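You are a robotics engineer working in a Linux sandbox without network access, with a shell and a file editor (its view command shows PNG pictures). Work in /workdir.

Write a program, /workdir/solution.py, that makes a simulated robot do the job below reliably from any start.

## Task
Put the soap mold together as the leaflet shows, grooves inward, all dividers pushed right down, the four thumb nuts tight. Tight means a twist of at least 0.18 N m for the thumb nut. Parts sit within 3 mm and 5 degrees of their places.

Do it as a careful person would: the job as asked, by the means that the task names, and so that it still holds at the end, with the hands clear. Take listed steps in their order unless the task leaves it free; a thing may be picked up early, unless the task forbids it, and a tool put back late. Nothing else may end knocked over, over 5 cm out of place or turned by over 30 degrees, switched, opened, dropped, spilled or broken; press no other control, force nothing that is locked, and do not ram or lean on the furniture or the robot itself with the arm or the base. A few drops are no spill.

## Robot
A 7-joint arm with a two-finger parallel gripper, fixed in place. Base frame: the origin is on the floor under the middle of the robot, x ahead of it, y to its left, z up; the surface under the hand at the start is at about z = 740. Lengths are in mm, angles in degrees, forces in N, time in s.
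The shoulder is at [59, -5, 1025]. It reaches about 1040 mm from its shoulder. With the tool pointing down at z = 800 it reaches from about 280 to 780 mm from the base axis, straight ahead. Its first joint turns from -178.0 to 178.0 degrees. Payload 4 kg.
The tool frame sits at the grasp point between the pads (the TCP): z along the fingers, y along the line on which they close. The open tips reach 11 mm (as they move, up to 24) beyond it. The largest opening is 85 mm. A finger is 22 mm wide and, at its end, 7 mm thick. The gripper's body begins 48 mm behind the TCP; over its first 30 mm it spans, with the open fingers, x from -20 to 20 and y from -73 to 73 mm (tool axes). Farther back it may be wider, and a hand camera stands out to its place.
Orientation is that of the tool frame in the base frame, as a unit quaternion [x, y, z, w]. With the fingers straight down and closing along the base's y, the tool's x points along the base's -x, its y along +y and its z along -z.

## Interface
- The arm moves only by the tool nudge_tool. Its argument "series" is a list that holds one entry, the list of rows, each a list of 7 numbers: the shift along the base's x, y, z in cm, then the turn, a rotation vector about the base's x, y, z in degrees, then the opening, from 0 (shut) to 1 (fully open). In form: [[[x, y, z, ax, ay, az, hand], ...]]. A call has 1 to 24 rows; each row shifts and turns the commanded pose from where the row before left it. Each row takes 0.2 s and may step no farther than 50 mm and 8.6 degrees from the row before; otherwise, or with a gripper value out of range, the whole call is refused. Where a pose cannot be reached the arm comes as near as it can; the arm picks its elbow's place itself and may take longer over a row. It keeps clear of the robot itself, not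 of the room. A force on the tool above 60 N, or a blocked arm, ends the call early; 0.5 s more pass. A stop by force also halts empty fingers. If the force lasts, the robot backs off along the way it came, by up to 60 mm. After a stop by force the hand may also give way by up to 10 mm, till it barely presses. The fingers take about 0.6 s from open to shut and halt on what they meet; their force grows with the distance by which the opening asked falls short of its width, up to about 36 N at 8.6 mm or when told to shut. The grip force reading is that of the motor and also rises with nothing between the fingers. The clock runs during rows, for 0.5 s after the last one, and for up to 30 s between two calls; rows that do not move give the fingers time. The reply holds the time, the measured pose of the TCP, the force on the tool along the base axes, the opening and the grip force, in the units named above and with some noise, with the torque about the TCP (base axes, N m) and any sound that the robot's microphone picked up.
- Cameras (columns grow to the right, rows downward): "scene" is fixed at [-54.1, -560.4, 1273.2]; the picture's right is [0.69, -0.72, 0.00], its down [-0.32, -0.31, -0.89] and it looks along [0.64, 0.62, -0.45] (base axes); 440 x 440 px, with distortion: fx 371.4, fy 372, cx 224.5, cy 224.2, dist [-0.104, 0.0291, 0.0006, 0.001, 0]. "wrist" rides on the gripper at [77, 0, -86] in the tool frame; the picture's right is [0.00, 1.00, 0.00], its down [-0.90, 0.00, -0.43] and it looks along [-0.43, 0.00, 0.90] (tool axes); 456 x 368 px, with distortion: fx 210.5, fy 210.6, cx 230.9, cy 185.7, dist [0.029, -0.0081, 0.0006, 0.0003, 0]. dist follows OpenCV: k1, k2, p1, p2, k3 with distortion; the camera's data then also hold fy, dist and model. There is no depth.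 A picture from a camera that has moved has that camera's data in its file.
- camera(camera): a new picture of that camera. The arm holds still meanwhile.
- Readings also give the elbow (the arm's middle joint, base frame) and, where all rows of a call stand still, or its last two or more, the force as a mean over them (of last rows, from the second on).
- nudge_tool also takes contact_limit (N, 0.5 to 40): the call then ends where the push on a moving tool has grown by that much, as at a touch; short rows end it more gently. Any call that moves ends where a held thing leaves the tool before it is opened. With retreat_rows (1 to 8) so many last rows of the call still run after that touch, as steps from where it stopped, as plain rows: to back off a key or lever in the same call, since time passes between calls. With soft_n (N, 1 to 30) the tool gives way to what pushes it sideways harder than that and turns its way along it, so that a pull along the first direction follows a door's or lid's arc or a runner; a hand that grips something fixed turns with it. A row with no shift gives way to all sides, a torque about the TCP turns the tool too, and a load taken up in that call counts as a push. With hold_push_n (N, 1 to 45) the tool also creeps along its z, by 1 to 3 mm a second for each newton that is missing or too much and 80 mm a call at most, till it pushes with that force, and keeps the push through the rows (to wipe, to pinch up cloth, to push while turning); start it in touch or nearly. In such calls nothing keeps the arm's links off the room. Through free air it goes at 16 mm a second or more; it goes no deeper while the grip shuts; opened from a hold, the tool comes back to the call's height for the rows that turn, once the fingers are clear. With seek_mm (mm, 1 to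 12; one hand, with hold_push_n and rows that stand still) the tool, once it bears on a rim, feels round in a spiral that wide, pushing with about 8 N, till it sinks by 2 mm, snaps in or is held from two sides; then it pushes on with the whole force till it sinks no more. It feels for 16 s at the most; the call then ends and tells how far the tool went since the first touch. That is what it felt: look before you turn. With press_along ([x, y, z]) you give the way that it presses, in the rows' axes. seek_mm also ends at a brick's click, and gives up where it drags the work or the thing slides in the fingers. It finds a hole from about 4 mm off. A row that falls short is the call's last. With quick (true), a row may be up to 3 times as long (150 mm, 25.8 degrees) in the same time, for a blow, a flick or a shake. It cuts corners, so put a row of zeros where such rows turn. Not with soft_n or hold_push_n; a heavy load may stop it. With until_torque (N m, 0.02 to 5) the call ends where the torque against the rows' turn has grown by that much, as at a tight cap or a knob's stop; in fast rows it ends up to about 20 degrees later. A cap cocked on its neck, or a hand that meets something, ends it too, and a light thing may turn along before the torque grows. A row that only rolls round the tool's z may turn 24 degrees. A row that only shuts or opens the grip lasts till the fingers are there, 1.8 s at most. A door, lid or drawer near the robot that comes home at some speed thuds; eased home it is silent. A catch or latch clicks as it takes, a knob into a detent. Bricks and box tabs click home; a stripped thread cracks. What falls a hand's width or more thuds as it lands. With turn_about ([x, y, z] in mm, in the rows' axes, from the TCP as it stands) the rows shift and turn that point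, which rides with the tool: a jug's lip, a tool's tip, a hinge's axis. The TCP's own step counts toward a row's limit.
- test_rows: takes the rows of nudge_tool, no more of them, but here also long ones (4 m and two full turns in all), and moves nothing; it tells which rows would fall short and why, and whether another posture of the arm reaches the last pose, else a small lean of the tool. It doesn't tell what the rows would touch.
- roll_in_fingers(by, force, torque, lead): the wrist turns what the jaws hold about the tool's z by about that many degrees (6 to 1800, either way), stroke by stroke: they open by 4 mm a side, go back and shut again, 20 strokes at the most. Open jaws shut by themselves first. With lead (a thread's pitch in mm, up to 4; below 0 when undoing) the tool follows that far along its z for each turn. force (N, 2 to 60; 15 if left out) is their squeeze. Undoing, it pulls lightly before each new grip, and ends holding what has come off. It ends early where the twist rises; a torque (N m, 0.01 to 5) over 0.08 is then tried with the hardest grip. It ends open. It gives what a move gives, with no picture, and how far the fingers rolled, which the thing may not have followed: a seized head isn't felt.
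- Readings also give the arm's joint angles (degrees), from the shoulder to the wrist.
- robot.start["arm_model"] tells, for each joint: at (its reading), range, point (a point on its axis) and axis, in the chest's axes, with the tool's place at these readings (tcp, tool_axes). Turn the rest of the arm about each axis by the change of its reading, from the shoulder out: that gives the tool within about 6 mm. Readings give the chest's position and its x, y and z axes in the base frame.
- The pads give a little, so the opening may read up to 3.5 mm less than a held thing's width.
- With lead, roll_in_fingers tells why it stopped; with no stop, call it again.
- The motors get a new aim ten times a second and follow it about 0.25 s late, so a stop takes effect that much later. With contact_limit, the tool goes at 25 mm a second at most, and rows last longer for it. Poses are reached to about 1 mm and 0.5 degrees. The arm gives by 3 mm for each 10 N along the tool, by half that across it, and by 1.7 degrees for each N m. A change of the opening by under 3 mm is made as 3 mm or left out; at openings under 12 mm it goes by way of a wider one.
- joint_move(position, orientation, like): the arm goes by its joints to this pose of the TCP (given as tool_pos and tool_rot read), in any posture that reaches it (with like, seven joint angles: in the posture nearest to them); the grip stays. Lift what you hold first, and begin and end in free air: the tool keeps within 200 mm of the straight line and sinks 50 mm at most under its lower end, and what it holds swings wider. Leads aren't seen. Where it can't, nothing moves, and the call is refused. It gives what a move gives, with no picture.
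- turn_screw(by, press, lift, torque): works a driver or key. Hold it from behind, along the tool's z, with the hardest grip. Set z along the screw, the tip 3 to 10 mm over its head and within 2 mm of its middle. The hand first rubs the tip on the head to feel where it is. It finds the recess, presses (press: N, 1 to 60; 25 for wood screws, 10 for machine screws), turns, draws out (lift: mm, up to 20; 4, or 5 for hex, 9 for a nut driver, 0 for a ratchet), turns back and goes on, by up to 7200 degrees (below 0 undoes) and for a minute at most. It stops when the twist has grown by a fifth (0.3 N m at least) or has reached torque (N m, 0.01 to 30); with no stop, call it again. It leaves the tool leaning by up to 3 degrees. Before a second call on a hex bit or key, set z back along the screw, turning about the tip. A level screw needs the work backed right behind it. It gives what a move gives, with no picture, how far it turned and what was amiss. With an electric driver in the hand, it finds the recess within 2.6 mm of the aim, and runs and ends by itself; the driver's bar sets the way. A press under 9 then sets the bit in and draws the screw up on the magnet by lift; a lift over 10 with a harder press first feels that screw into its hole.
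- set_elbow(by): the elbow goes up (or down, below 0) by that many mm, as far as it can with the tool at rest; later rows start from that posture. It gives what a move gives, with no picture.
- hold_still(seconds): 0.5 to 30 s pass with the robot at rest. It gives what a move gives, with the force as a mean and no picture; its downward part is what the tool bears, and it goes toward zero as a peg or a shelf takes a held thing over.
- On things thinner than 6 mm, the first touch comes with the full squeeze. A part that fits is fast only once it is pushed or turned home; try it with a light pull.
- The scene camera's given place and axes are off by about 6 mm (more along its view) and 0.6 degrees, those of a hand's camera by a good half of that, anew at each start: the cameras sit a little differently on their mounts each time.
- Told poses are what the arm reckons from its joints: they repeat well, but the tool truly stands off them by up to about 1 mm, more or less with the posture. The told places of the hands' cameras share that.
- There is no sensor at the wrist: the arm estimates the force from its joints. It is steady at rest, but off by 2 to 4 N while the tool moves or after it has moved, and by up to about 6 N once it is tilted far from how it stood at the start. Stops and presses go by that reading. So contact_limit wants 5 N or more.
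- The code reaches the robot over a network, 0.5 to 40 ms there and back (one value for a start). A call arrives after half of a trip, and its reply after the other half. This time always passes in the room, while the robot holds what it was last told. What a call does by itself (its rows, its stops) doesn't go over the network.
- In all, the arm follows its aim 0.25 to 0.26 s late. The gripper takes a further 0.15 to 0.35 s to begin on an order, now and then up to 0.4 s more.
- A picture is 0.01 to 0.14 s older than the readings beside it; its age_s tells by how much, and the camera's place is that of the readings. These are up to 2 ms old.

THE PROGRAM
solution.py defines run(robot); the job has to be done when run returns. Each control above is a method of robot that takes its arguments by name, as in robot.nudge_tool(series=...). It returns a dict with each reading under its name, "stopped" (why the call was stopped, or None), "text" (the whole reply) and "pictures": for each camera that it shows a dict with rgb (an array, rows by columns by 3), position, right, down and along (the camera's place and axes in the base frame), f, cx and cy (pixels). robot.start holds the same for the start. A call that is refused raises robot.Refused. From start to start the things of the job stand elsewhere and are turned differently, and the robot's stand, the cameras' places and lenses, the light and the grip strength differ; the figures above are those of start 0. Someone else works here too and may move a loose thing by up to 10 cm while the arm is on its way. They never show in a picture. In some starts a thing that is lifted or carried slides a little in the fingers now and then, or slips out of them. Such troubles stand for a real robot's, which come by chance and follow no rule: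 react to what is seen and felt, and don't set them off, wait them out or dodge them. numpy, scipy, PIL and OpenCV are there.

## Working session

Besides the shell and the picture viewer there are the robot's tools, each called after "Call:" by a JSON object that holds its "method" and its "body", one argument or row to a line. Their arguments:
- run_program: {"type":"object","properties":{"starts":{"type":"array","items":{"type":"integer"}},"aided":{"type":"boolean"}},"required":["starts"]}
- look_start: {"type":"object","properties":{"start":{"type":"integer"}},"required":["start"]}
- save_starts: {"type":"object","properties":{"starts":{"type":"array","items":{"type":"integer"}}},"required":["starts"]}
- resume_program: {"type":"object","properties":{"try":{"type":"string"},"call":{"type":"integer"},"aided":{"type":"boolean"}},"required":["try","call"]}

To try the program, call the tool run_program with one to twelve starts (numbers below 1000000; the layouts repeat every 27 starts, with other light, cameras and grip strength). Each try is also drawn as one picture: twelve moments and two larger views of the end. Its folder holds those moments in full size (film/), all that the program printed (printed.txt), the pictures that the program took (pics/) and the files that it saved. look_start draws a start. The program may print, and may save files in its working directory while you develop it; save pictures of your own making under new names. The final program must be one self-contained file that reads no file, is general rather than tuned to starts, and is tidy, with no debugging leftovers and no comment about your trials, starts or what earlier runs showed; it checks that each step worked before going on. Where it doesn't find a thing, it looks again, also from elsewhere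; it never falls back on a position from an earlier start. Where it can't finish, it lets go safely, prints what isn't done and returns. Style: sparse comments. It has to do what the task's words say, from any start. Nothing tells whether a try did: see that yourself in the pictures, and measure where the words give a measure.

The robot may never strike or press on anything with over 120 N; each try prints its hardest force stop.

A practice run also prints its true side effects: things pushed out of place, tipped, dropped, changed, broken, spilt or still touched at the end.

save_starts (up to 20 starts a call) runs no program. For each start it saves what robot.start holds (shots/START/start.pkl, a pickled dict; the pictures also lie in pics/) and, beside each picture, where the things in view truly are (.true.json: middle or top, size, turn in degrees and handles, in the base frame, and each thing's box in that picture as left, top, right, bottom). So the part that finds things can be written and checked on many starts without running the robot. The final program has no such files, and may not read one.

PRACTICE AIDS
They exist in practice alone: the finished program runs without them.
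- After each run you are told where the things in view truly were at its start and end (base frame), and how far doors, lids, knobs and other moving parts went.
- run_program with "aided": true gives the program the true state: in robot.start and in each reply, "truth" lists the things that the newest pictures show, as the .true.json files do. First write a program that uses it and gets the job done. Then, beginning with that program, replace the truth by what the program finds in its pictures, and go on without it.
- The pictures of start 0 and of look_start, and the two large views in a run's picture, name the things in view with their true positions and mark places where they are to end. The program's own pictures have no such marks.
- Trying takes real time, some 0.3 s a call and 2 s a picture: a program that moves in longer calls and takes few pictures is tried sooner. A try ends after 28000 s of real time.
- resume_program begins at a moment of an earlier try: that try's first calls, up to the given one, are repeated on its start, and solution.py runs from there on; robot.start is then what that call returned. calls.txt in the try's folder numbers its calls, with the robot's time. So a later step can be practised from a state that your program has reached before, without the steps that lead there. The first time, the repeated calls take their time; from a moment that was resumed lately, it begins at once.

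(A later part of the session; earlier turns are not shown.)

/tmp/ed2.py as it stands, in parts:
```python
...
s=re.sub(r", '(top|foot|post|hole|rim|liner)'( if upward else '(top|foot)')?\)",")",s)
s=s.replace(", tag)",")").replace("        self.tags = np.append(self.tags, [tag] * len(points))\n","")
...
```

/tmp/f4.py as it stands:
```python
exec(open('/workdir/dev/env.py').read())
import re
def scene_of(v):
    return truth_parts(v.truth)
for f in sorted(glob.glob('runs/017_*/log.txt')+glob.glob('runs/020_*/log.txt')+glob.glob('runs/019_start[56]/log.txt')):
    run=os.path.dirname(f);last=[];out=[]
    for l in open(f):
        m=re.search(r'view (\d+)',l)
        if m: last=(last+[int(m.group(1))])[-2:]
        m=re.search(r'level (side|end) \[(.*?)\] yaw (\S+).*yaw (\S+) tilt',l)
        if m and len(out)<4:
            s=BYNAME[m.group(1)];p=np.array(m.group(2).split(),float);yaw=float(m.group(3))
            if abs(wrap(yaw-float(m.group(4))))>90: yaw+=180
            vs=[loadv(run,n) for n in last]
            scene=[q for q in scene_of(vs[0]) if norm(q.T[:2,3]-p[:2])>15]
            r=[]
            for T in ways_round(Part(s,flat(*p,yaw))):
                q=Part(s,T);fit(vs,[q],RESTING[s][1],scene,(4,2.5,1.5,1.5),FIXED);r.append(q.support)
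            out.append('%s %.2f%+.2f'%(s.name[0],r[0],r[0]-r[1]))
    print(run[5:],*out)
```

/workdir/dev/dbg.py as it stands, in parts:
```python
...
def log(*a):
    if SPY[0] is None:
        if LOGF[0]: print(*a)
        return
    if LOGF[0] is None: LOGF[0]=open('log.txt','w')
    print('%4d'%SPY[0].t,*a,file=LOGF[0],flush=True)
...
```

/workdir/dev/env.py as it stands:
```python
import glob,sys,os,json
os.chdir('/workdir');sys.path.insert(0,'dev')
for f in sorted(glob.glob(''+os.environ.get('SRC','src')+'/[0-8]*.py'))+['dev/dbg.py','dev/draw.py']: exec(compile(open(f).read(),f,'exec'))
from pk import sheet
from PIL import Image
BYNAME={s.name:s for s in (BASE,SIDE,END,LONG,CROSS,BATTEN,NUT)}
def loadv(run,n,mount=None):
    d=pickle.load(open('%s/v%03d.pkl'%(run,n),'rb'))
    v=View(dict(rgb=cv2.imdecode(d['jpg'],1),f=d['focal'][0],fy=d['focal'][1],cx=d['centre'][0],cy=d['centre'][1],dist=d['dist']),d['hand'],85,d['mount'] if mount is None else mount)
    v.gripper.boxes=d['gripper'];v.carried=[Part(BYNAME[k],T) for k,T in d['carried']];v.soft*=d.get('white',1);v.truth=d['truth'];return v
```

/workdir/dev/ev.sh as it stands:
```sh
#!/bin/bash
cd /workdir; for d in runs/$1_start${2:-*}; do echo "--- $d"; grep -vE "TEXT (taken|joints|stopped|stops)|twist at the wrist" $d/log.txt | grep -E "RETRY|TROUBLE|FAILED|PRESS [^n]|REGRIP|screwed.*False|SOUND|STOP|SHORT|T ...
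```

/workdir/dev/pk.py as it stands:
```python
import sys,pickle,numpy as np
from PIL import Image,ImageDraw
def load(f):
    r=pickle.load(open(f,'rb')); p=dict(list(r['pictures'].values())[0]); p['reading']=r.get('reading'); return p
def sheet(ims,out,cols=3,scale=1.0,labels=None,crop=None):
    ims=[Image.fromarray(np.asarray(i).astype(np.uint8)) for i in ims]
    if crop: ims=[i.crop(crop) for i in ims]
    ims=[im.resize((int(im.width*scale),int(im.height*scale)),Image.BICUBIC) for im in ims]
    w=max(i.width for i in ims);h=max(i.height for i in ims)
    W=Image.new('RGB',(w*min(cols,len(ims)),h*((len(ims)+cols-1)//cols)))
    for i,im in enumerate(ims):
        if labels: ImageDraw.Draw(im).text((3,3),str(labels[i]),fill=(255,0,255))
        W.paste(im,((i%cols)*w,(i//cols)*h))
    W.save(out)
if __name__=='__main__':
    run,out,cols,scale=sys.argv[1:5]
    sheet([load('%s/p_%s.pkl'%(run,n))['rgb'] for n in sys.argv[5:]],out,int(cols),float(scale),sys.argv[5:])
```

```bash
cd /workdir && grep -nE "^ *(44[0-9]|45[0-9]|4[6-9][0-9]|5[0-4][0-9]) " runs/037_start521/log.txt | cut -c1-190 | sed -E "s/ +/ /g" | head -70; cat dev/vw.py
```

```text
303: 440 gripped [612.5 450.3 786.5] err [-1.74 -0.06 -0.16] [-0.03 0.48 -0.3 ] F [-1.9, -0.5, 0.1] [0.28, -0.24, 0.3] w 9.9 26.6 
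304: 445 INJECT end 8 15
305: 445 RETRY injected 
306: 445 === seat 3 end call 275 [-6.4, 39.6, -29.7, 80.8, 25.4, 56.7, -28.7]
307: 448 view 67 call 279
308: 450 view 68 call 281
309: 450 track mold [635.3 96.2 749.1] yaw -89.26 rp [ 0.1 -0.1] sup 0.55/1666 | true d [1.2 0.2 0.1] yaw -89 tilt 0 moved [ 0.02 0.15 0.1 0.06 -0.1 -0.04]
310: 450 base base [635.4 96.1 749. ] yaw -89.24 rp [-0. 0.] sup 0.66/413 | true d [ 1.4 0.1 -0. ] yaw -89 tilt 0
311: 450 high 1.0/0.64 1.3/0.85 0.3/0.73
312: 451 view 69 call 283
313: 453 view 70 call 285
314: 455 view 71 call 287
315: 456 view 72 call 289
316: 456 cand end [439.9 315.7 748.5] yaw -89.78 rp [-2.4 -0.4] sup 0.45/103 | true d [-176.1 80.9 -29. ] yaw 28 tilt 56
317: 456 cand end [453.7 137.7 747.7] yaw 92.62 rp [-0.4 -0.1] sup 0.20/339 | true d [-163.4 -97.4 -29.8] yaw 28 tilt 56
318: 456 cand end [445.9 251.6 746.9] yaw -85.82 rp [-0.8 0.9] sup 0.23/189 | true d [-170.7 16.3 -30.6] yaw 28 tilt 56
319: 456 fallen end [691.7 126.7 803.5] yaw -88.09 rp [-63.4 2. ] sup 0.55/480 | true d [ 79.8 -83. 24.6] yaw -180 tilt 0 0.50
320: 456 DROPPED [630.56 96.43 877.75] end [691.7 126.7 803.5] yaw -88.09 rp [-63.4 2. ] sup 0.55/480 | true d [ 79.8 -83. 24.6] yaw -180 tilt 0
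321: 484 view 73 call 291
322: 486 view 74 call 293
323: 486 near end [693. 127.1 800. ] yaw 93.05 rp [61. -3.7] sup 0.32/426 | true d [ 80.7 -82.7 21.9] yaw -180 tilt 0 1.0
324: 486 cand end [662.6 250.9 749.2] yaw -0.09 rp [-0.4 -0.7] sup 0.29/156 | true d [ 30.3 41.1 -17.3] yaw -180 tilt 0
325: 486 cand end [748.2 148.3 750.2] yaw 91.27 rp [-0.3 -0.2] sup 0.25/163 | true d [116.1 -61.7 -16.3] yaw -180 tilt 0
326: 486 fallen end [785.6 210.2 741.6] yaw -89.98 rp [84. -0.2] sup 0.54/154 | true d [131.2 0.2 -45.1] yaw -180 tilt 0 0.23
327: 486 slid end [693. 127.1 800. ] yaw 93.05 rp [61. -3.7] sup 0.32/426 | true d [ 80.7 -82.7 21.9] yaw -180 tilt 0
328: 506 view 75 call 295
329: 508 view 76 call 297
330: 508 near end [692. 126.7 800.9] yaw -86.82 rp [-64.8 3.8] sup 0.25/240 | true d [ 80.4 -82.9 21.4] yaw -180 tilt 0 1.0
331: 508 cand end [662.5 252.3 748.2] yaw -0.09 rp [0. 0.2] sup 0.26/158 | true d [ 30.6 42.3 -18.3] yaw -180 tilt 0
332: 508 cand end [748.4 148.6 752. ] yaw -88.21 rp [-0.3 0.1] sup 0.23/186 | true d [116.5 -61.4 -14.5] yaw -180 tilt 0
333: 508 fallen end [743.3 158.3 764.9] yaw -89.22 rp [0.8 0.9] sup 0.48/178 | true d [111. -52. -1.7] yaw -180 tilt 0 0.29
334: 526 view 77 call 299
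335: 527 view 78 call 301
336: 527 near end [692.3 127.1 803.3] yaw -87.82 rp [-65.7 2.7] sup 0.46/244 | true d [ 80.8 -82.6 23.6] yaw -180 tilt 0 1.0
337: 527 cand end [633. 251.7 749.4] yaw 2.74 rp [0. 0.1] sup 0.27/142 | true d [ 16.1 16.7 -28.1] yaw 28 tilt 56
338: 527 cand end [682.7 255.7 744.2] yaw 0.04 rp [-0.1 0.5] sup 0.22/211 | true d [ 50.9 45.7 -22.3] yaw -180 tilt 0
339: 527 fallen end [614.3 267.2 755.5] yaw 179.98 rp [-38.7 8.2] sup 0.43/212 | true d [ -5.3 18.1 -27.2] yaw 28 tilt 56 0.35
340: 527 slid end [692.3 127.1 803.3] yaw -87.82 rp [-65.7 2.7] sup 0.46/244 | true d [ 80.8 -82.6 23.6] yaw -180 tilt 0
341: 545 view 79 call 303
342: 547 view 80 call 305
343: 547 near end [691.9 127.4 801.4] yaw -87.10 rp [-69.7 3.4] sup 0.29/181 | true d [ 81. -82. 20.1] yaw -180 tilt 0 1.0
344: 547 cand end [748.6 92.9 751.1] yaw 91.37 rp [0.6 1.1] sup 0.28/167 | true d [ 116.8 -116.6 -15.4] yaw -180 tilt 0
345: 547 cand end [748.6 152.5 755.5] yaw -88.10 rp [0.3 2.8] sup 0.40/208 | true d [116.6 -58.6 -11.1] yaw -180 tilt 0
346: 547 fallen end [740.4 144.6 765.3] yaw -89.15 rp [-3. 1.1] sup 0.48/185 | true d [109.6 -65.8 -1.3] yaw -180 tilt 0 0.30
347: 547 RETRY the end is not where it was 
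348: 547 === seat 3 end call 305 [-5.7, 40.0, -25.2, 92.5, 38.9, 30.3, -36.4]
import sys,pickle,cv2,glob
sys.path.insert(0,'/workdir/dev')
from pk import sheet
# vw.py cols scale run:n,n,n ...
ims=[];lab=[]
for a in sys.argv[3:]:
    r,ns=a.split(':');r=glob.glob('/workdir/runs/*'+r)[0]
    for n in ns.split(','): ims.append(cv2.imdecode(pickle.load(open('%s/v%03d.pkl'%(r,int(n)),'rb'))['jpg'],1));lab.append(r.split('/')[-1]+' '+n)
sheet(ims,'/workdir/v/a.png',int(sys.argv[1]),float(sys.argv[2]),lab)
```

```bash
cd /workdir && N=60 W=150 dev/ev.sh 037 508
```

```text
--- runs/037_start508
 185 FAILED 'centre': [692.0, 107.0, 904.0], 'yaw': 90.0, 'tilt': 0, 'foot_top_z': [881.0, 926.0]} mine [692.46 106.44 902.79]
 193 SHAKE 20.1
 201 SHAKE 20.1
 209 SHAKE 20.1
 218 SHAKE 20.1
 340 INJECT end 13 15
 340 RETRY injected 
 353 DROPPED [600.85 -6.39 879.76] end [586.7 17.5 792.2] yaw 0.25 rp [ 0.4 16.9] sup 0.87/635 | true d [ 0.3 -0.6 0.7] yaw 0 tilt 17
 529 FAILED 'centre': [507.0, 96.0, 878.0], 'yaw': 91.0, 'tilt': 0, 'foot_top_z': [855.0, 901.0]} mine [506.47 95.43 877.86]
 589 STOP stopped in row 8: the held thing left the tool; the commanded pose is now the measured one
 589 TEXT heard: thud
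 589 RETRY a part slipped out of the fingers 
 601 DROPPED [586.42 -36.67 878.96] cross divider [571.8 -97. 758. ] yaw 0.06 rp [-80.3 -0. ] sup 0.69/498 | true d [-0.2 -0.8 1.7] yaw 0 tilt 116
 632 READY cross divider [571.7 -96.9 760.6] yaw 0.15 rp [-79.5 -0.1] sup 0.58/231 | true d [-0.4 -0.8 4.7] yaw 0 tilt 116 None False
 632 DRAG [-25. -0. -0.]
 682 READY cross divider [571.6 -93.2 769.5] yaw 0.02 rp [-116.2 -0.2] sup 0.83/193 | true d [-0.4 1. -0.4] yaw 0 tilt 116 (array([ 17.02, -12.44, 16.
 709 RETRY the fingers did not get hold of the cross divider 
 721 READY cross divider [571.4 -92.9 769.7] yaw -0.05 rp [-116.3 -0.1] sup 0.85/193 | true d [-0.5 1.3 -0.3] yaw 0 tilt 116 (array([-23.64, -12.41, 1
 736 RETRY the fingers did not get hold of the cross divider 
 858 FAILED 'centre': [605.0, 129.0, 879.0], 'yaw': -1.0, 'tilt': 180, 'foot_top_z': [857.0, 902.0]} mine [605.69 128.12 879.16]
 922 FAILED 'centre': [606.0, 127.0, 879.0], 'yaw': -1.0, 'tilt': 180, 'foot_top_z': [856.0, 902.0]} mine [606.33 126.15 878.78]
 986 FAILED 'centre': [608.0, 127.0, 876.0], 'yaw': -2.0, 'tilt': 180, 'foot_top_z': [854.0, 899.0]} mine [608.4 126.77 879.22]
1050 FAILED 'centre': [608.0, 128.0, 879.0], 'yaw': -1.0, 'tilt': 180, 'foot_top_z': [857.0, 902.0]} mine [607.71 127.06 879.11]
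1056 RETRY the cross divider does not go in 
1214 STOP stopped in row 4: the held thing left the tool; the commanded pose is now the measured one
1214 RETRY a part slipped out of the fingers 
1228 DROPPED [576.92 -64.84 793.73] cross divider [580.5 -36.8 750.7] yaw -0.32 rp [91.2 0.6] sup 0.79/538 | true d [ 0.3 -0.3 -0.7] yaw 0 tilt 90
1250 READY cross divider [580. -36.8 749.7] yaw -0.18 rp [90.1 -0.3] sup 0.89/307 | true d [-0.1 -0.3 -1.4] yaw 0 tilt 90 None False
1250 DRAG [-25. -0. -0.]
1280 READY cross divider [580.3 -36.8 748.5] yaw -0.31 rp [89.3 -0.5] sup 0.82/324 | true d [ 0.1 -0.3 -2.3] yaw 0 tilt 90 None False
1280 DRAG [-25. -0. -0.]
1337 READY cross divider [580.1 -36.9 748.6] yaw -0.51 rp [87.9 -0.4] sup 0.86/329 | true d [-0.1 -0.4 -1.5] yaw 0 tilt 90 (array([20.33, 20.09, 23.24
1363 READY cross divider [503.6 97.7 814.1] yaw -4.23 rp [90.1 0.1] sup 0.89/296 | true d [-0. -0.7 0.1] yaw -4 tilt 90 (array([-50. , 9.18, 43.19, 16
1428 INJECT cross divider 4 11
1428 RETRY injected 
1441 DROPPED [599.91 114.42 878.56] cross divider [592.3 -11.3 747.9] yaw -0.48 rp [83.3 0.7] sup 0.82/367 | true d [ 1.2 -0.7 -0.4] yaw 0 tilt 90
1464 READY cross divider [591.3 -11.9 749.1] yaw -0.03 rp [88.9 -0.6] sup 0.87/317 | true d [ 0.3 -1.3 -1.5] yaw 0 tilt 90 None False
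1464 DRAG [-25. -0. -0.]
1504 READY cross divider [591.2 -11.9 748.7] yaw -0.03 rp [88.8 -0.5] sup 0.90/324 | true d [ 0.2 -1.4 -1.8] yaw 0 tilt 90 (array([20.33, 20.46, 22.93
1529 READY cross divider [502.8 118.8 814.4] yaw -5.71 rp [90.4 -0. ] sup 0.85/249 | true d [-0.4 -0.6 0.3] yaw -6 tilt 90 (array([-50. , 9.18, 43.19,
1624 DRAG [ -0. -14. -0.]
1629 READY nut [462.8 69.7 749.2] yaw 0.00 rp [0. 0.] sup 0.96/81 | true d [-0.2 -0.3 0.7] yaw 93 tilt 0 (array([ -3.71, 0. , 27.63, 178.46, 0. , 23.5
1742 READY batten [625.5 572.6 744.4] yaw 163.37 rp [5.7 2.6] sup 0.93/279 | true d [ 0.4 -0.9 -0.6] yaw 73 tilt 6 (array([ 10.06, 5.35, 25.48, 36.43,
1755 RETRY the fingers did not get hold of the batten 
1786 RETRY the fingers did not get hold of the batten 
1802 READY batten [628.2 551.7 740.2] yaw -0.03 rp [-0. -0.] sup 0.88/248 | true d [ 0.2 -1.3 0.2] yaw 90 tilt 0 None False
1809 PUSH batten [628.2 551.7 740.2] yaw -0.03 rp [-0. -0.] sup 0.88/248 | true d [ 0.2 -1.3 0.2] yaw 90 tilt 0 [90. -0.05 0. ] [501.86 551.81 768.8 1
1843 STOP stopped in row 1: the force on the tool passed its limit at 60 N (the readings are from after the stop); the commanded pose is now the measu
1845 RETRY the fingers did not get hold of the batten 
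1863 READY batten [710. 568.3 745.4] yaw 172.64 rp [0. 3.7] sup 0.65/297 | true d [ 0.7 -0.7 5.4] yaw 83 tilt 0 (array([ 11. , 2.95, 25.48, 19.6 , -14
1874 RETRY the fingers did not get hold of the batten 
1905 INJECT batten 11 13
1905 RETRY injected 
1917 DROPPED [597.23 231.1 890.33] batten [603.4 231.8 812.6] yaw 171.72 rp [-1.2 0. ] sup 0.95/496 | true d [ 0.4 -0.3 0.6] yaw 82 tilt 0
```

```bash
cd /workdir && python3 dev/vw.py 3 1.0 037_start521:69,70,71,72,73,74; grep -nE "^ *(17[4-9][0-9]|18[0-7][0-9]) " runs/037_start508/log.txt | cut -c1-200 | sed -E "s/ +/ /g" | grep -vE "cand|track|base base|high" | head -90
```

```text
956:1740 view 202 call 1070
957:1742 view 203 call 1072
958:1742 near batten [625.5 572.4 744.9] yaw 163.44 rp [6.1 2.3] sup 0.98/279 | true d [ 0.5 -1. -0.1] yaw 73 tilt 6 1.0
959:1742 level batten [625.5 572.6 744.4] yaw 163.37 rp [5.7 2.6] sup 0.93/279 | true d [ 0.4 -0.9 -0.6] yaw 73 tilt 6 6
960:1742 READY batten [625.5 572.6 744.4] yaw 163.37 rp [5.7 2.6] sup 0.93/279 | true d [ 0.4 -0.9 -0.6] yaw 73 tilt 6 (array([ 10.06, 5.35, 25.48, 36.43, -146.12, 9.76]), np.float64(66.2
961:1746 view 204 call 1074
962:1746 above batten [625.3 572.6 744.3] yaw 163.68 rp [5.7 2.5] sup 0.99/97 | true d [ 0.2 -0.9 -0.8] yaw 73 tilt 6
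963:1746 found batten [625.5 572.5 744.6] yaw 163.61 rp [5.9 1.8] sup 0.98/371 | true d [ 0.5 -1. -0.4] yaw 73 tilt 6
964:1751 gripped [613.1 574.6 774.3] err [-1.26 1.64 4.09] [ 0.27 -0.06 -0.13] F [-0.9, -1.6, 6.1] [0.41, 0.17, 0.11] w 0.0 23.6 
965:1755 RETRY the fingers did not get hold of the batten 
966:1755 === seat 9 batten call 1079 [64.8, 72.8, 39.9, 35.1, -16.1, 58.9, -37.9]
967:1762 view 205 call 1083
968:1764 view 206 call 1085
972:1769 LAG [ 1.12 -2.04 -2.19 -0.44 0.12 0.43]
973:1771 view 207 call 1089
974:1773 LAG [-1.46 -0.86 -4.29 0.07 0.21 -0.53]
975:1775 view 208 call 1093
976:1775 near batten [626.1 571.1 744.7] yaw 164.41 rp [13.2 0.7] sup 0.16/279 | true d [-0.6 19.2 4.6] yaw 90 tilt 0 1.0
982:1775 slid batten [626.9 551.6 744.2] yaw 0.11 rp [0. 1.7] sup 0.83/321 | true d [ 0. -1.4 4.2] yaw 90 tilt 0
983:1775 level batten [627.5 551.7 744.4] yaw 0.14 rp [0.6 2.4] sup 0.90/322 | true d [ 0.7 -1.3 4.4] yaw 90 tilt 0 6
984:1775 plan [-37.67 0. 28.32 0. -20. 0. ] 50.0
985:1778 view 209 call 1095
986:1778 above batten [627.8 551.8 744.1] yaw 0.16 rp [0.5 2.2] sup 0.79/136 | true d [ 1. -1.2 4.1] yaw 90 tilt 0
987:1778 found batten [627.5 551.8 744.1] yaw 0.11 rp [0.3 1.9] sup 0.87/457 | true d [ 0.7 -1.3 4.1] yaw 90 tilt 0
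988:1783 gripped [591.8 550.7 774.6] err [ 1.01 -0.87 0.98] [ 0.15 -0.16 0.19] F [0.7, -3.3, 2.7] [0.49, 0.04, 0.05] w 0.0 27.7 
989:1786 RETRY the fingers did not get hold of the batten 
990:1786 === seat 9 batten call 1100 [60.1, 70.4, 36.0, 33.9, -21.6, 67.6, -43.9]
991:1792 view 210 call 1104
992:1793 view 211 call 1106
996:1798 view 212 call 1108
997:1800 LAG [-1. -0.51 -3.29 -0.42 0.11 -0.24]
998:1802 view 213 call 1112
999:1802 near batten [628.3 551.5 740.6] yaw 0.02 rp [-1.3 0.3] sup 0.89/248 | true d [ 0.3 -1.4 0.6] yaw 90 tilt 0 1.0
1000:1802 slid batten [628.3 551.5 740.6] yaw 0.02 rp [-1.3 0.3] sup 0.89/248 | true d [ 0.3 -1.4 0.6] yaw 90 tilt 0
1001:1802 level batten [628.2 551.7 740.2] yaw -0.03 rp [-0. -0.] sup 0.88/248 | true d [ 0.2 -1.3 0.2] yaw 90 tilt 0 0.3
1002:1802 READY batten [628.2 551.7 740.2] yaw -0.03 rp [-0. -0.] sup 0.88/248 | true d [ 0.2 -1.3 0.2] yaw 90 tilt 0 None False
1003:1809 PUSH batten [628.2 551.7 740.2] yaw -0.03 rp [-0. -0.] sup 0.88/248 | true d [ 0.2 -1.3 0.2] yaw 90 tilt 0 [90. -0.05 0. ] [501.86 551.81 768.8 177.26 -0.05 31.26]
1004:1817 pushed 89 [590.9 552.3 765.2] err [89.04 0.49 -3.6 ] [ 0.04 0.08 -0.19] F [-3.1, -2.1, 5.0] [0.41, 0.05, 0.03] w 0.0 27.0 
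1005:1823 view 214 call 1120
1006:1825 view 215 call 1122
1010:1830 view 216 call 1124
1011:1832 LAG [-0.65 -1.57 -4.59 -0.2 0.45 0.23]
1012:1834 view 217 call 1128
1013:1834 near batten [711.1 551.1 741.7] yaw 0.19 rp [-5.6 1.2] sup 0.85/298 | true d [ 0.2 -1.4 1.7] yaw 90 tilt 0 1.0
1014:1834 slid batten [711.1 551.1 741.7] yaw 0.19 rp [-5.6 1.2] sup 0.85/298 | true d [ 0.2 -1.4 1.7] yaw 90 tilt 0
1015:1834 level batten [711.4 551. 742.2] yaw 0.27 rp [-5.8 1.6] sup 0.88/296 | true d [ 0.5 -1.5 2.1] yaw 90 tilt 0 6
1016:1834 plan [-72.34 0. 27.92 0. -40. 0. ] 50.0
1017:1838 view 218 call 1130
1018:1838 above batten [711.4 551.4 741.9] yaw -0.01 rp [-5.8 1.7] sup 0.86/136 | true d [ 0.6 -1.1 1.8] yaw 90 tilt 0
1019:1838 found batten [711.3 551.4 741.6] yaw 0.16 rp [-5.7 1.4] sup 0.87/432 | true d [ 0.5 -1.1 1.6] yaw 90 tilt 0
1020:1843 STOP stopped in row 1: the force on the tool passed its limit at 60 N (the readings are from after the stop); the commanded pose is now the measured one
1021:1843 gripped [637.2 559.5 774.3] err [-2.52 5.51 3.11] [ 0.54 -0.14 0.47] F [0.4, -3.8, 1.0] [0.6, 0.23, 0.55] w 0.0 27.7 stopped in row 1: the force on the tool passed its limit at 60 N (th
1022:1845 RETRY the fingers did not get hold of the batten 
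1023:1845 === seat 9 batten call 1135 [67.6, 75.1, 45.5, 37.6, -10.4, 55.0, -53.4]
1024:1851 view 219 call 1139
1025:1853 view 220 call 1141
1029:1858 view 221 call 1143
1030:1860 LAG [-1.65 -0.17 -2.59 -0.18 -0.03 0.1 ]
1031:1863 view 222 call 1147
1032:1863 near batten [710. 551.4 745.5] yaw 0.09 rp [-6.1 2.5] sup 0.36/296 | true d [ 1.2 -17.1 5.4] yaw 83 tilt 0 1.0
1038:1863 slid batten [710.1 568.1 745.8] yaw 172.71 rp [0.3 3.4] sup 0.63/293 | true d [ 0.8 -0.8 5.8] yaw 83 tilt 0
1039:1863 level batten [710. 568.3 745.4] yaw 172.64 rp [0. 3.7] sup 0.65/297 | true d [ 0.7 -0.7 5.4] yaw 83 tilt 0 6
1040:1863 READY batten [710. 568.3 745.4] yaw 172.64 rp [0. 3.7] sup 0.65/297 | true d [ 0.7 -0.7 5.4] yaw 83 tilt 0 (array([ 11. , 2.95, 25.48, 19.6 , -148.89, 5.25]), np.float64(57.
1041:1866 view 223 call 1149
1042:1866 above batten [710.3 567.8 745.1] yaw 172.25 rp [-0. 3.8] sup 0.51/97 | true d [ 0.9 -1.2 5.1] yaw 83 tilt 0
1043:1866 found batten [709.9 568. 744. ] yaw 172.48 rp [-0.2 3.8] sup 0.64/395 | true d [ 0.6 -1. 4. ] yaw 83 tilt 0
1044:1871 gripped [696.6 569. 774.3] err [-0.37 2.37 5.62] [ 0.24 -0.53 0.39] F [0.4, -2.9, 5.3] [0.54, 0.27, 0.35] w 0.0 23.6 
1045:1874 RETRY the fingers did not get hold of the batten 
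1046:1874 === seat 9 batten call 1154 [55.6, 76.7, 32.3, 25.2, -8.3, 55.9, -43.3]
```

View /workdir/v/a.png

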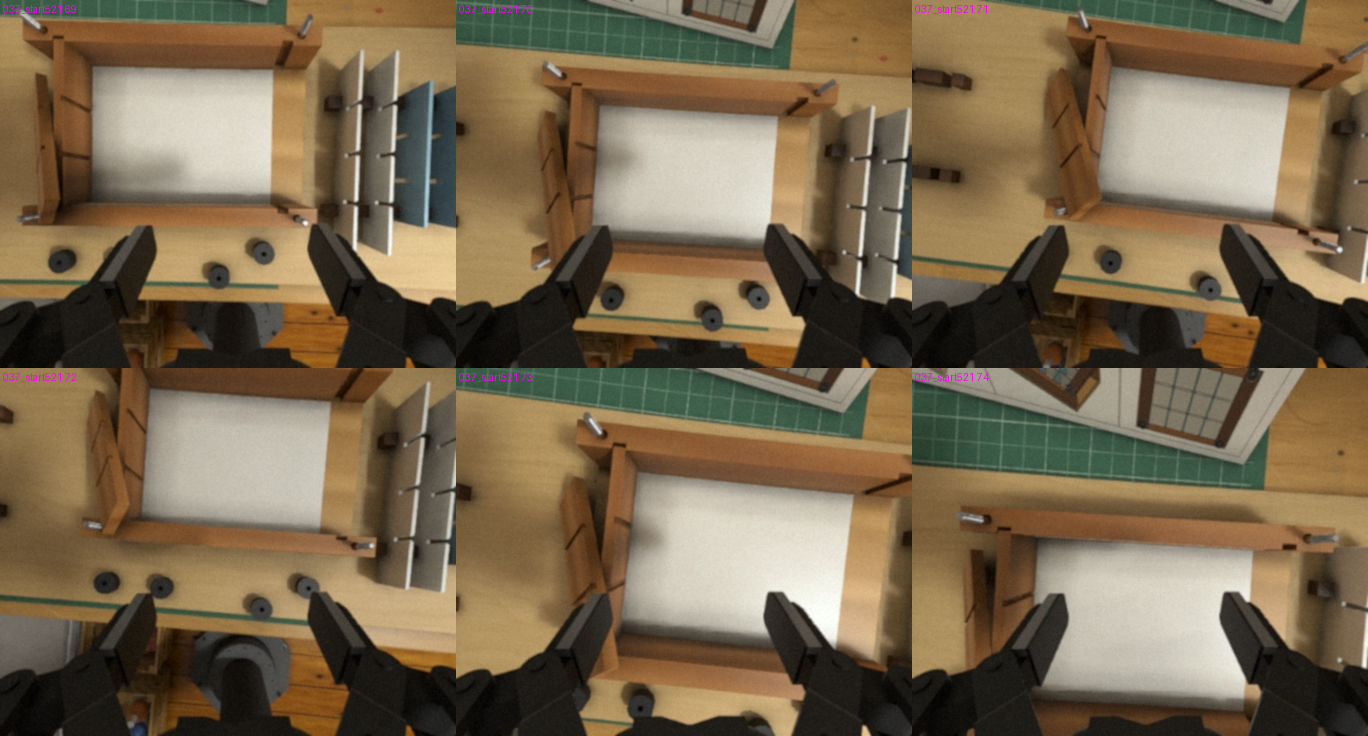

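```bash
cd /workdir && for f in $(grep -l "did not get hold of the batten" runs/0{2,3}*/log.txt); do s=${f##*start}; s=${s%%/*}; echo "$f layout $((s%27)) $(grep -c 'did not get hold of the batten' $f)"; done; echo; for d in runs/0{2,3}*_start*; do s=${d##*start}; if [ $((s%27)) = 22 ]; then echo $d; grep -E "READY batten|PUSH batten" $d/log.txt | cut -c1-160; fi; done; echo; grep -h "passed its limit" runs/0{24,31,33,34,37}*/log.txt | grep STOP | cut -c1-80; grep -l "passed its limit" runs/0{24,31,33,34,37}*/log.txt
```

```text
runs/024_start26/log.txt layout 26 2
runs/031_start39/log.txt layout 12 1
runs/031_start41/log.txt layout 14 1
runs/037_start501/log.txt layout 15 3
runs/037_start508/log.txt layout 22 4

runs/033_start508
runs/034_start508
runs/037_start508
1742   READY batten [625.5 572.6 744.4] yaw 163.37 rp [5.7 2.6] sup 0.93/279 | true d [ 0.4 -0.9 -0.6] yaw 73 tilt 6 (array([  10.06,    5.35,   25.48,   36.43,
1802   READY batten [628.2 551.7 740.2] yaw -0.03 rp [-0. -0.] sup 0.88/248 | true d [ 0.2 -1.3  0.2] yaw 90 tilt 0 None False
1809   PUSH batten [628.2 551.7 740.2] yaw -0.03 rp [-0. -0.] sup 0.88/248 | true d [ 0.2 -1.3  0.2] yaw 90 tilt 0 [90.   -0.05  0.  ] [501.86 551.81 768.8  177
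1863   READY batten [710.  568.3 745.4] yaw 172.64 rp [0.  3.7] sup 0.65/297 | true d [ 0.7 -0.7  5.4] yaw 83 tilt 0 (array([  11.  ,    2.95,   25.48,   19.6 ,

1843    STOP stopped in row 1: the force on the tool passed its limit at 60 N (t
runs/037_start508/log.txt
```

```bash
cd /workdir && python3 dev/vw.py 3 1.0 037_start508:203,204,208,213,217,222; cat dev/f4.py | head -60
```

```text
exec(open('/workdir/dev/drops.py').read())
if os.environ.get("V"): VERBOSE=True;LOGF[0]=True
k,m=int(sys.argv[1]),int(sys.argv[2])
def cases():
    for run,shape,at,n,truth in drops():
        yield run,shape,at,n,lambda:(*load_drop(run,n),truth)
    for run,shape,at,ns,job in [*drops21("runs/02[1-3]_*/log.txt"),*drops21("runs/03[3-9]_*/log.txt")]:
        def f():
            j,views,tr=load21(run,ns,job)
            if j.placed: j.track_mold(views)
            return j,views,[(t['centre'],t['yaw'],t['tilt']) for t in tr if t['name']==TRUE_NAME[shape]]
        yield run,shape,at,ns[0],f
for i,(run,shape,at,n,f) in enumerate(cases()):
    if i%m!=k or len(sys.argv)>3 and not any(x==run[5:]+':%d'%n for x in sys.argv[3:]): continue
    j,views,truth=f();t0=time.time()
    new=[t for t in truth if not any(norm(middle(p)-t[0])<10 for p in j.scene)]
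    r=find(shape,views,j.table_area(at,220),j.scene,j.floor,1,j.obstacles() if "poise" in globals() else True)
    if not r or not new: print(run[5:],n,shape.name[:5],'NONE',new,*map(describe,r),flush=True);continue
    p=r[0];t=min(new,key=lambda t:norm(middle(p)-t[0]));e=norm(middle(p)-t[0])
    print(run[5:],n,shape.name[:5],'OK ' if e<4.5 and abs(min(tilt_of(p.T),180-tilt_of(p.T))-min(t[2],180-t[2]))<5 else 'BAD','e %.1f'%e,'tilt %.0f/%d yaw %.0f/%d'%(tilt_of(p.T),t[2],yaw_of(p.T),t[1]),'sup %.2f/%d m %.2f'%(p.support,p.seen,p.merit),'t %.0f'%(time.time()-t0),flush=True)
```

View /workdir/v/a.png

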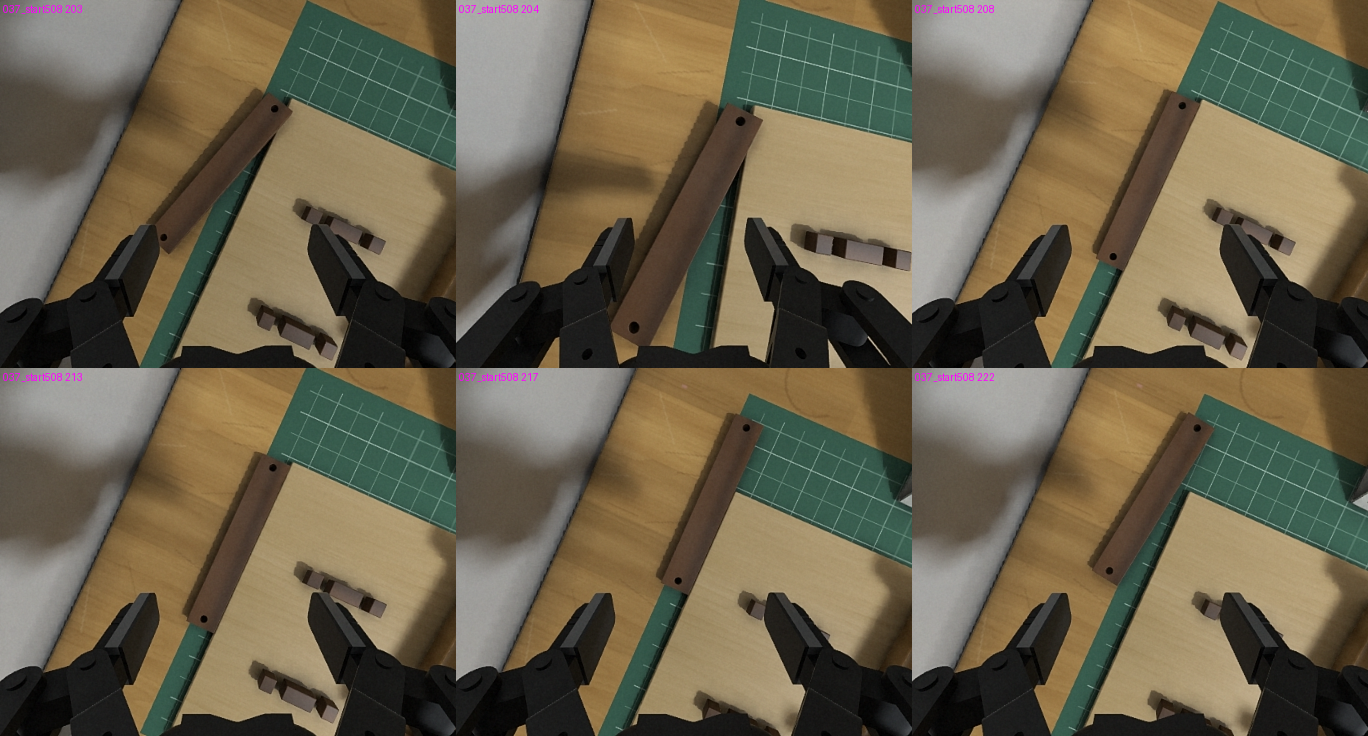

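```bash
cd /workdir && ls -d runs/*_start22 runs/*_start2[01]; for r in 024_start26 031_start39 031_start41 037_start501; do echo "--- $r"; grep -E "level batten|found batten|READY batten|PUSH batten|gripped|hold of the batten|  plan " runs/$r/log.txt | grep -B5 "hold of the batten" | sed -E "s/ +/ /g" | cut -c1-170; done
```

```text
runs/009_start22
runs/014_start22
runs/015_start22
runs/016_start22
runs/017_start20
runs/017_start21
runs/020_start20
--- 024_start26
 629 gripped [ 621.9 -241.1 784.1] err [-1.16 -0.12 -0.65] [-0.14 0.11 0.03] F [0.4, -2.7, 1.4] [0.62, -0.15, -0.09] w 4.1 29.7 
 672 level batten [627.6 572.6 746. ] yaw 170.10 rp [8.9 1.5] sup 0.93/300 6
 672 READY batten [627.6 572.6 746. ] yaw 170.10 rp [8.9 1.5] sup 0.93/300 (array([ 15.54, 4.16, 24.92, 18.3 , -139. , 6.66]), np.float64(57.09427236742752), 55.0) False
 675 found batten [627.8 572.5 745.9] yaw 170.11 rp [8.9 1.3] sup 0.94/393
 680 gripped [611.5 575.5 771. ] err [-0.42 0.53 0.15] [-0.11 -0.32 -0.11] F [-0.7, -1.1, 1.3] [0.19, -0.3, 0.16] w 0.0 27.5 
 683 RETRY the fingers did not get hold of the batten 
 705 level batten [655.8 646.3 740.1] yaw 172.42 rp [0. 0.] sup 0.98/195 0.3
 705 READY batten [655.8 646.3 740.1] yaw 172.42 rp [0. 0.] sup 0.98/195 (array([ 16.34, 13.71, 23.64, 44.99, -123.61, 20.98]), np.float64(78.84403972319764), 90.0) False
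 708 found batten [655.9 646.1 739.9] yaw 172.45 rp [ 0. -0.] sup 0.96/300
 713 gripped [638.7 636.9 773.6] err [ 0.78 2.23 10.08] [ 0.66 -1.08 0.38] F [-2.4, -0.9, 10.4] [0.23, -0.55, -0.08] w 0.0 23.6 
 717 RETRY the fingers did not get hold of the batten 
--- 031_start39
 688 gripped [ 528.3 -165.3 784.1] err [-0.95 0.25 -0.18] [-0.17 0.04 -0.08] F [-0.1, -0.1, 2.1] [-0.1, -0.02, 0.12] w 3.9 39.3 
 728 level batten [439.1 642.2 747.2] yaw 178.35 rp [-3.9 -1.2] sup 0.68/296 6
 728 plan [ 3.56 -0. 27.43 15.69 -0. 179.32] 50.0
 732 found batten [439.2 642.2 747.2] yaw 178.35 rp [-3.9 -0.7] sup 0.69/416
 737 gripped [434.5 640.5 775. ] err [-1.41 0.09 0.35] [ 0.14 -0.17 0.29] F [-0.1, 1.0, 3.0] [-0.03, 0.06, 0.17] w 0.0 34.2 
 740 RETRY the fingers did not get hold of the batten 
--- 031_start41
 615 gripped [564.7 458.7 773.8] err [-1.5 0.16 0.21] [-0.47 -0.01 -0.27] F [-2.5, 0.2, -0.7] [0.09, -0.32, 0.22] w 34.0 24.8 
 666 level batten [ 629.5 -445. 741.1] yaw 169.38 rp [0. 0.] sup 0.90/295 0.3
 666 plan [ 30. -0. 22.84 0. 0. 180. ] 50.0
 670 found batten [ 629.8 -444.8 741.3] yaw 169.37 rp [-0. -0.] sup 0.93/398
 675 gripped [ 600.5 -439.6 764.8] err [ 0.18 -0.33 0.67] [-0.01 -0.11 0.08] F [0.7, -0.9, 0.7] [0.2, -0.01, 0.15] w 0.0 19.8 
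 677 RETRY the fingers did not get hold of the batten 
--- 037_start501
 643 gripped [ 620. -302.2 784.7] err [-0.84 -0.29 0.26] [-0.11 0. -0.03] F [0.2, 0.6, 2.3] [-0.1, -0.16, -0.01] w 4.0 24.8 
 731 level batten [591.7 522. 745. ] yaw 162.36 rp [5.7 2. ] sup 0.86/252 | true d [-0.3 -0.5 -0. ] yaw 72 tilt 7 6
 731 READY batten [591.7 522. 745. ] yaw 162.36 rp [5.7 2. ] sup 0.86/252 | true d [-0.3 -0.5 -0. ] yaw 72 tilt 7 (array([ 6.29, 3.34, 25.32, 38.82, -155.69, 6.84]), np.f
 734 found batten [592.2 522.3 745.2] yaw 162.28 rp [5.4 2. ] sup 0.89/371 | true d [ 0.2 -0.2 0.1] yaw 72 tilt 7
 739 gripped [584.3 525.9 775.5] err [-0.77 2.31 5.07] [ 0.37 -0.12 0.06] F [2.1, -0.4, 4.2] [0.38, 0.31, -0.07] w 0.0 19.0 
 742 RETRY the fingers did not get hold of the batten 
 757 level batten [589.7 506.5 745.3] yaw 179.58 rp [-2.3 0.5] sup 0.71/326 | true d [-4.4 -1.7 5.3] yaw 90 tilt 0 6
 757 plan [ 55. -0. 27.34 0. 0. 180. ] 50.0
 762 found batten [589.7 506.7 744.6] yaw 179.54 rp [-2.2 0.4] sup 0.70/421 | true d [-4.3 -1.5 4.6] yaw 90 tilt 0
 766 gripped [534.2 506.1 773.8] err [-0.29 0.05 2.27] [-0.15 -0.26 0.33] F [1.0, 0.1, 3.3] [-0.22, 0.01, -0.04] w 0.0 23.2 
 769 RETRY the fingers did not get hold of the batten 
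 784 level batten [595. 513.1 740. ] yaw 176.12 rp [ 0. -0.] sup 0.90/248 | true d [ 0. -0.9 0. ] yaw 86 tilt 0 0.3
 784 READY batten [595. 513.1 740. ] yaw 176.12 rp [ 0. -0.] sup 0.90/248 | true d [ 0. -0.9 0. ] yaw 86 tilt 0 (array([ 58.26, -1.73, 28.93, -171.69, 42.81, 15.02]), np.
 792 found batten [594.4 513.3 739.7] yaw 176.17 rp [-0. 0.] sup 0.88/357 | true d [-0.6 -0.7 -0.3] yaw 86 tilt 0
 797 gripped [536.6 520.3 774.9] err [0.22 1.35 6.3 ] [ 0.53 -0.17 0.07] F [1.5, -2.2, 7.1] [0.33, 0.1, 0.08] w 0.0 19.4 
 801 RETRY the fingers did not get hold of the batten 
```

```bash
cd /workdir && ls shots | head -80 | tr '\n' ' '; python3 - <<'E'
import json,glob,numpy as np
for n in range(27):
    ts=[]
    for f in glob.glob(f'shots/{n}/pics/*.true.json'):
        ts+=json.load(open(f)) if isinstance(json.load(open(f)),list) else json.load(open(f)).get('things',[])
    seen=[]
    for t in ts:
        if 'batten' in t['name'] or 'clamp' in t['name']:
            if t.get('centre') not in [s.get('centre') for s in seen]: seen.append(t)
    print(n,[(t.get('centre'),t.get('yaw'),t.get('tilt')) for t in seen])
E
```

```text
0 1 10 11 12 13 14 15 16 17 18 19 2 20 21 22 23 24 25 26 27 28 3 4 5 54 6 7 8 9 0 [([678.0, 588.0, 753.0], -77.0, 12), ([556.0, -312.0, 752.0], 110.0, 8)]
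1 [([570.0, 547.0, 753.0], -64.0, 7), ([462.0, -298.0, 754.0], -88.0, 0)]
2 [([695.0, 522.0, 754.0], -84.0, 0), ([689.0, -306.0, 754.0], -93.0, 0)]
3 [([611.0, 621.0, 745.0], -90.0, 0), ([607.0, -279.0, 754.0], -92.0, 0)]
4 [([505.0, 666.0, 745.0], 89.0, 0), ([549.0, -284.0, 745.0], 87.0, 0)]
5 [([587.0, 569.0, 750.0], 80.0, 8), ([496.0, -333.0, 754.0], -84.0, 0)]
6 [([534.0, 643.0, 753.0], 115.0, 8), ([664.0, -306.0, 750.0], 127.0, 4)]
7 [([602.0, 668.0, 751.0], 60.0, 5), ([710.0, -300.0, 745.0], -86.0, 0)]
8 [([615.0, 546.0, 752.0], 101.0, 11), ([644.0, -398.0, 751.0], 139.0, 4)]
9 [([566.0, 513.0, 754.0], 77.0, 0), ([517.0, -390.0, 750.0], -124.0, 4)]
10 [([677.0, 572.0, 752.0], -51.0, 5), ([666.0, -379.0, 751.0], -135.0, 4)]
11 [([633.0, 517.0, 754.0], -91.0, 0), ([654.0, -394.0, 751.0], -27.0, 3)]
12 [([437.0, 640.0, 751.0], -93.0, 16), ([579.0, -233.0, 754.0], 89.0, 0)]
13 [([565.0, 458.0, 754.0], -90.0, 0), ([480.0, -402.0, 753.0], 54.0, 6)]
14 [([565.0, 458.0, 754.0], -90.0, 0), ([628.0, -446.0, 745.0], -101.0, 0)]
15 [([592.0, 523.0, 750.0], 72.0, 7), ([526.0, -358.0, 754.0], 99.0, 0)]
16 [([721.0, -381.0, 752.0], -14.0, 4)]
17 [([498.0, 622.0, 745.0], -98.0, 0), ([593.0, -329.0, 752.0], 147.0, 4)]
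18 [([568.0, -327.0, 751.0], -53.0, 5)]
19 [([592.0, 530.0, 754.0], -87.0, 0), ([555.0, -402.0, 750.0], 131.0, 4)]
20 [([724.0, 619.0, 752.0], 147.0, 4), ([608.0, -322.0, 752.0], 148.0, 4)]
21 [([651.0, 508.0, 754.0], -78.0, 0), ([524.0, -324.0, 754.0], -108.0, 0)]
22 [([624.0, 573.0, 750.0], 73.0, 6), ([543.0, -402.0, 745.0], 102.0, 0)]
23 [([596.0, 554.0, 754.0], -93.0, 0), ([552.0, -292.0, 754.0], 110.0, 0)]
24 [([757.0, 558.0, 745.0], -87.0, 0), ([675.0, -396.0, 752.0], 51.0, 5)]
25 [([630.0, 534.0, 754.0], -87.0, 0), ([503.0, -386.0, 745.0], 105.0, 0)]
26 [([627.0, 573.0, 750.0], 79.0, 9), ([566.0, -363.0, 745.0], -81.0, 0)]
```

```bash
cd /workdir && cat > dev/b1.py <<'E'
import glob,re,numpy as np
from scipy.spatial.transform import Rotation as R
for f in sorted(glob.glob('runs/0[1-3]*/log.txt')):
    L=open(f).read().replace('\n    ',' ').split('\n')
    s=int(re.search(r'start(\d+)',f).group(1))
    for i,l in enumerate(L):
        if 'READY batten' in l:
            m=re.search(r'\(array\(\[([^\]]*)\]',l)
            if not m: print(f[5:17],'L%d'%(s%27),'NONE',re.sub(' +',' ',l)[:80]);continue
            v=np.array([float(x) for x in m.group(1).split(',')]);M=R.from_rotvec(v[3:],degrees=True).as_matrix()
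            lean=np.degrees(np.arccos(-M[2,2]));skew=np.degrees(np.arcsin(abs(M[0,1])))
            tipz=v[2]-21.7*np.cos(np.radians(lean))-11*np.sin(np.radians(lean))
            g=next((x for x in L[i:] if 'gripped' in x),'')
            w=re.search(r' w ([\d.]+)',g)
            print(f[5:17],'L%d'%(s%27),re.sub(' +',' ',l[l.index('['):l.index('sup')]),'lean %.0f skew %.0f off %.0f depth %.1f'%(lean,skew,v[0],10-tipz),'w',w and w.group(1))
E
python3 dev/b1.py
```

```text
024_start26/ L26 [627.6 572.6 746. ] yaw 170.10 rp [8.9 1.5]  lean 40 skew 15 off 16 depth 8.8 w 0.0
024_start26/ L26 [655.8 646.3 740.1] yaw 172.42 rp [0. 0.]  lean 50 skew 40 off 16 depth 8.7 w 0.0
024_start26/ L26 NONE  735 READY batten [659.8 653.8 741.4] yaw -0.37 rp [14.9 0.1] sup 0.78/327 None 
024_start32/ L5 [587.3 567.6 743.4] yaw 169.88 rp [7.9 1.6]  lean 30 skew 15 off 11 depth 8.8 w 34.4
031_start38/ L11 [ 655.2 -392.6 746. ] yaw 62.72 rp [ 3.2 -2.1]  lean 20 skew 15 off 7 depth 8.8 w 34.3
031_start42/ L15 [591.5 522.9 746.2] yaw 162.23 rp [6. 1.8]  lean 20 skew 15 off 7 depth 8.8 w 34.4
031_start43/ L16 [ 722.2 -381. 748.3] yaw 75.28 rp [ 1.7 -2.3]  lean 30 skew 15 off 11 depth 8.8 w 33.9
034_start502 L16 [ 721.3 -380. 746.9] yaw 76.00 rp [ 2.4 -3.2]  lean 30 skew 15 off 11 depth 8.8 w 34.0
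037_start501 L15 [591.7 522. 745. ] yaw 162.36 rp [5.7 2. ]  lean 20 skew 28 off 6 depth 8.8 w 0.0
037_start501 L15 [595. 513.1 740. ] yaw 176.12 rp [ 0. -0.]  lean 10 skew 28 off 58 depth 4.4 w 0.0
037_start508 L22 [625.5 572.6 744.4] yaw 163.37 rp [5.7 2.6]  lean 30 skew 28 off 10 depth 8.8 w 0.0
037_start508 L22 NONE 1802 READY batten [628.2 551.7 740.2] yaw -0.03 rp [-0. -0.] sup 0.88/248 | true
037_start508 L22 [710. 568.3 745.4] yaw 172.64 rp [0. 3.7]  lean 30 skew 15 off 11 depth 8.8 w 0.0
```

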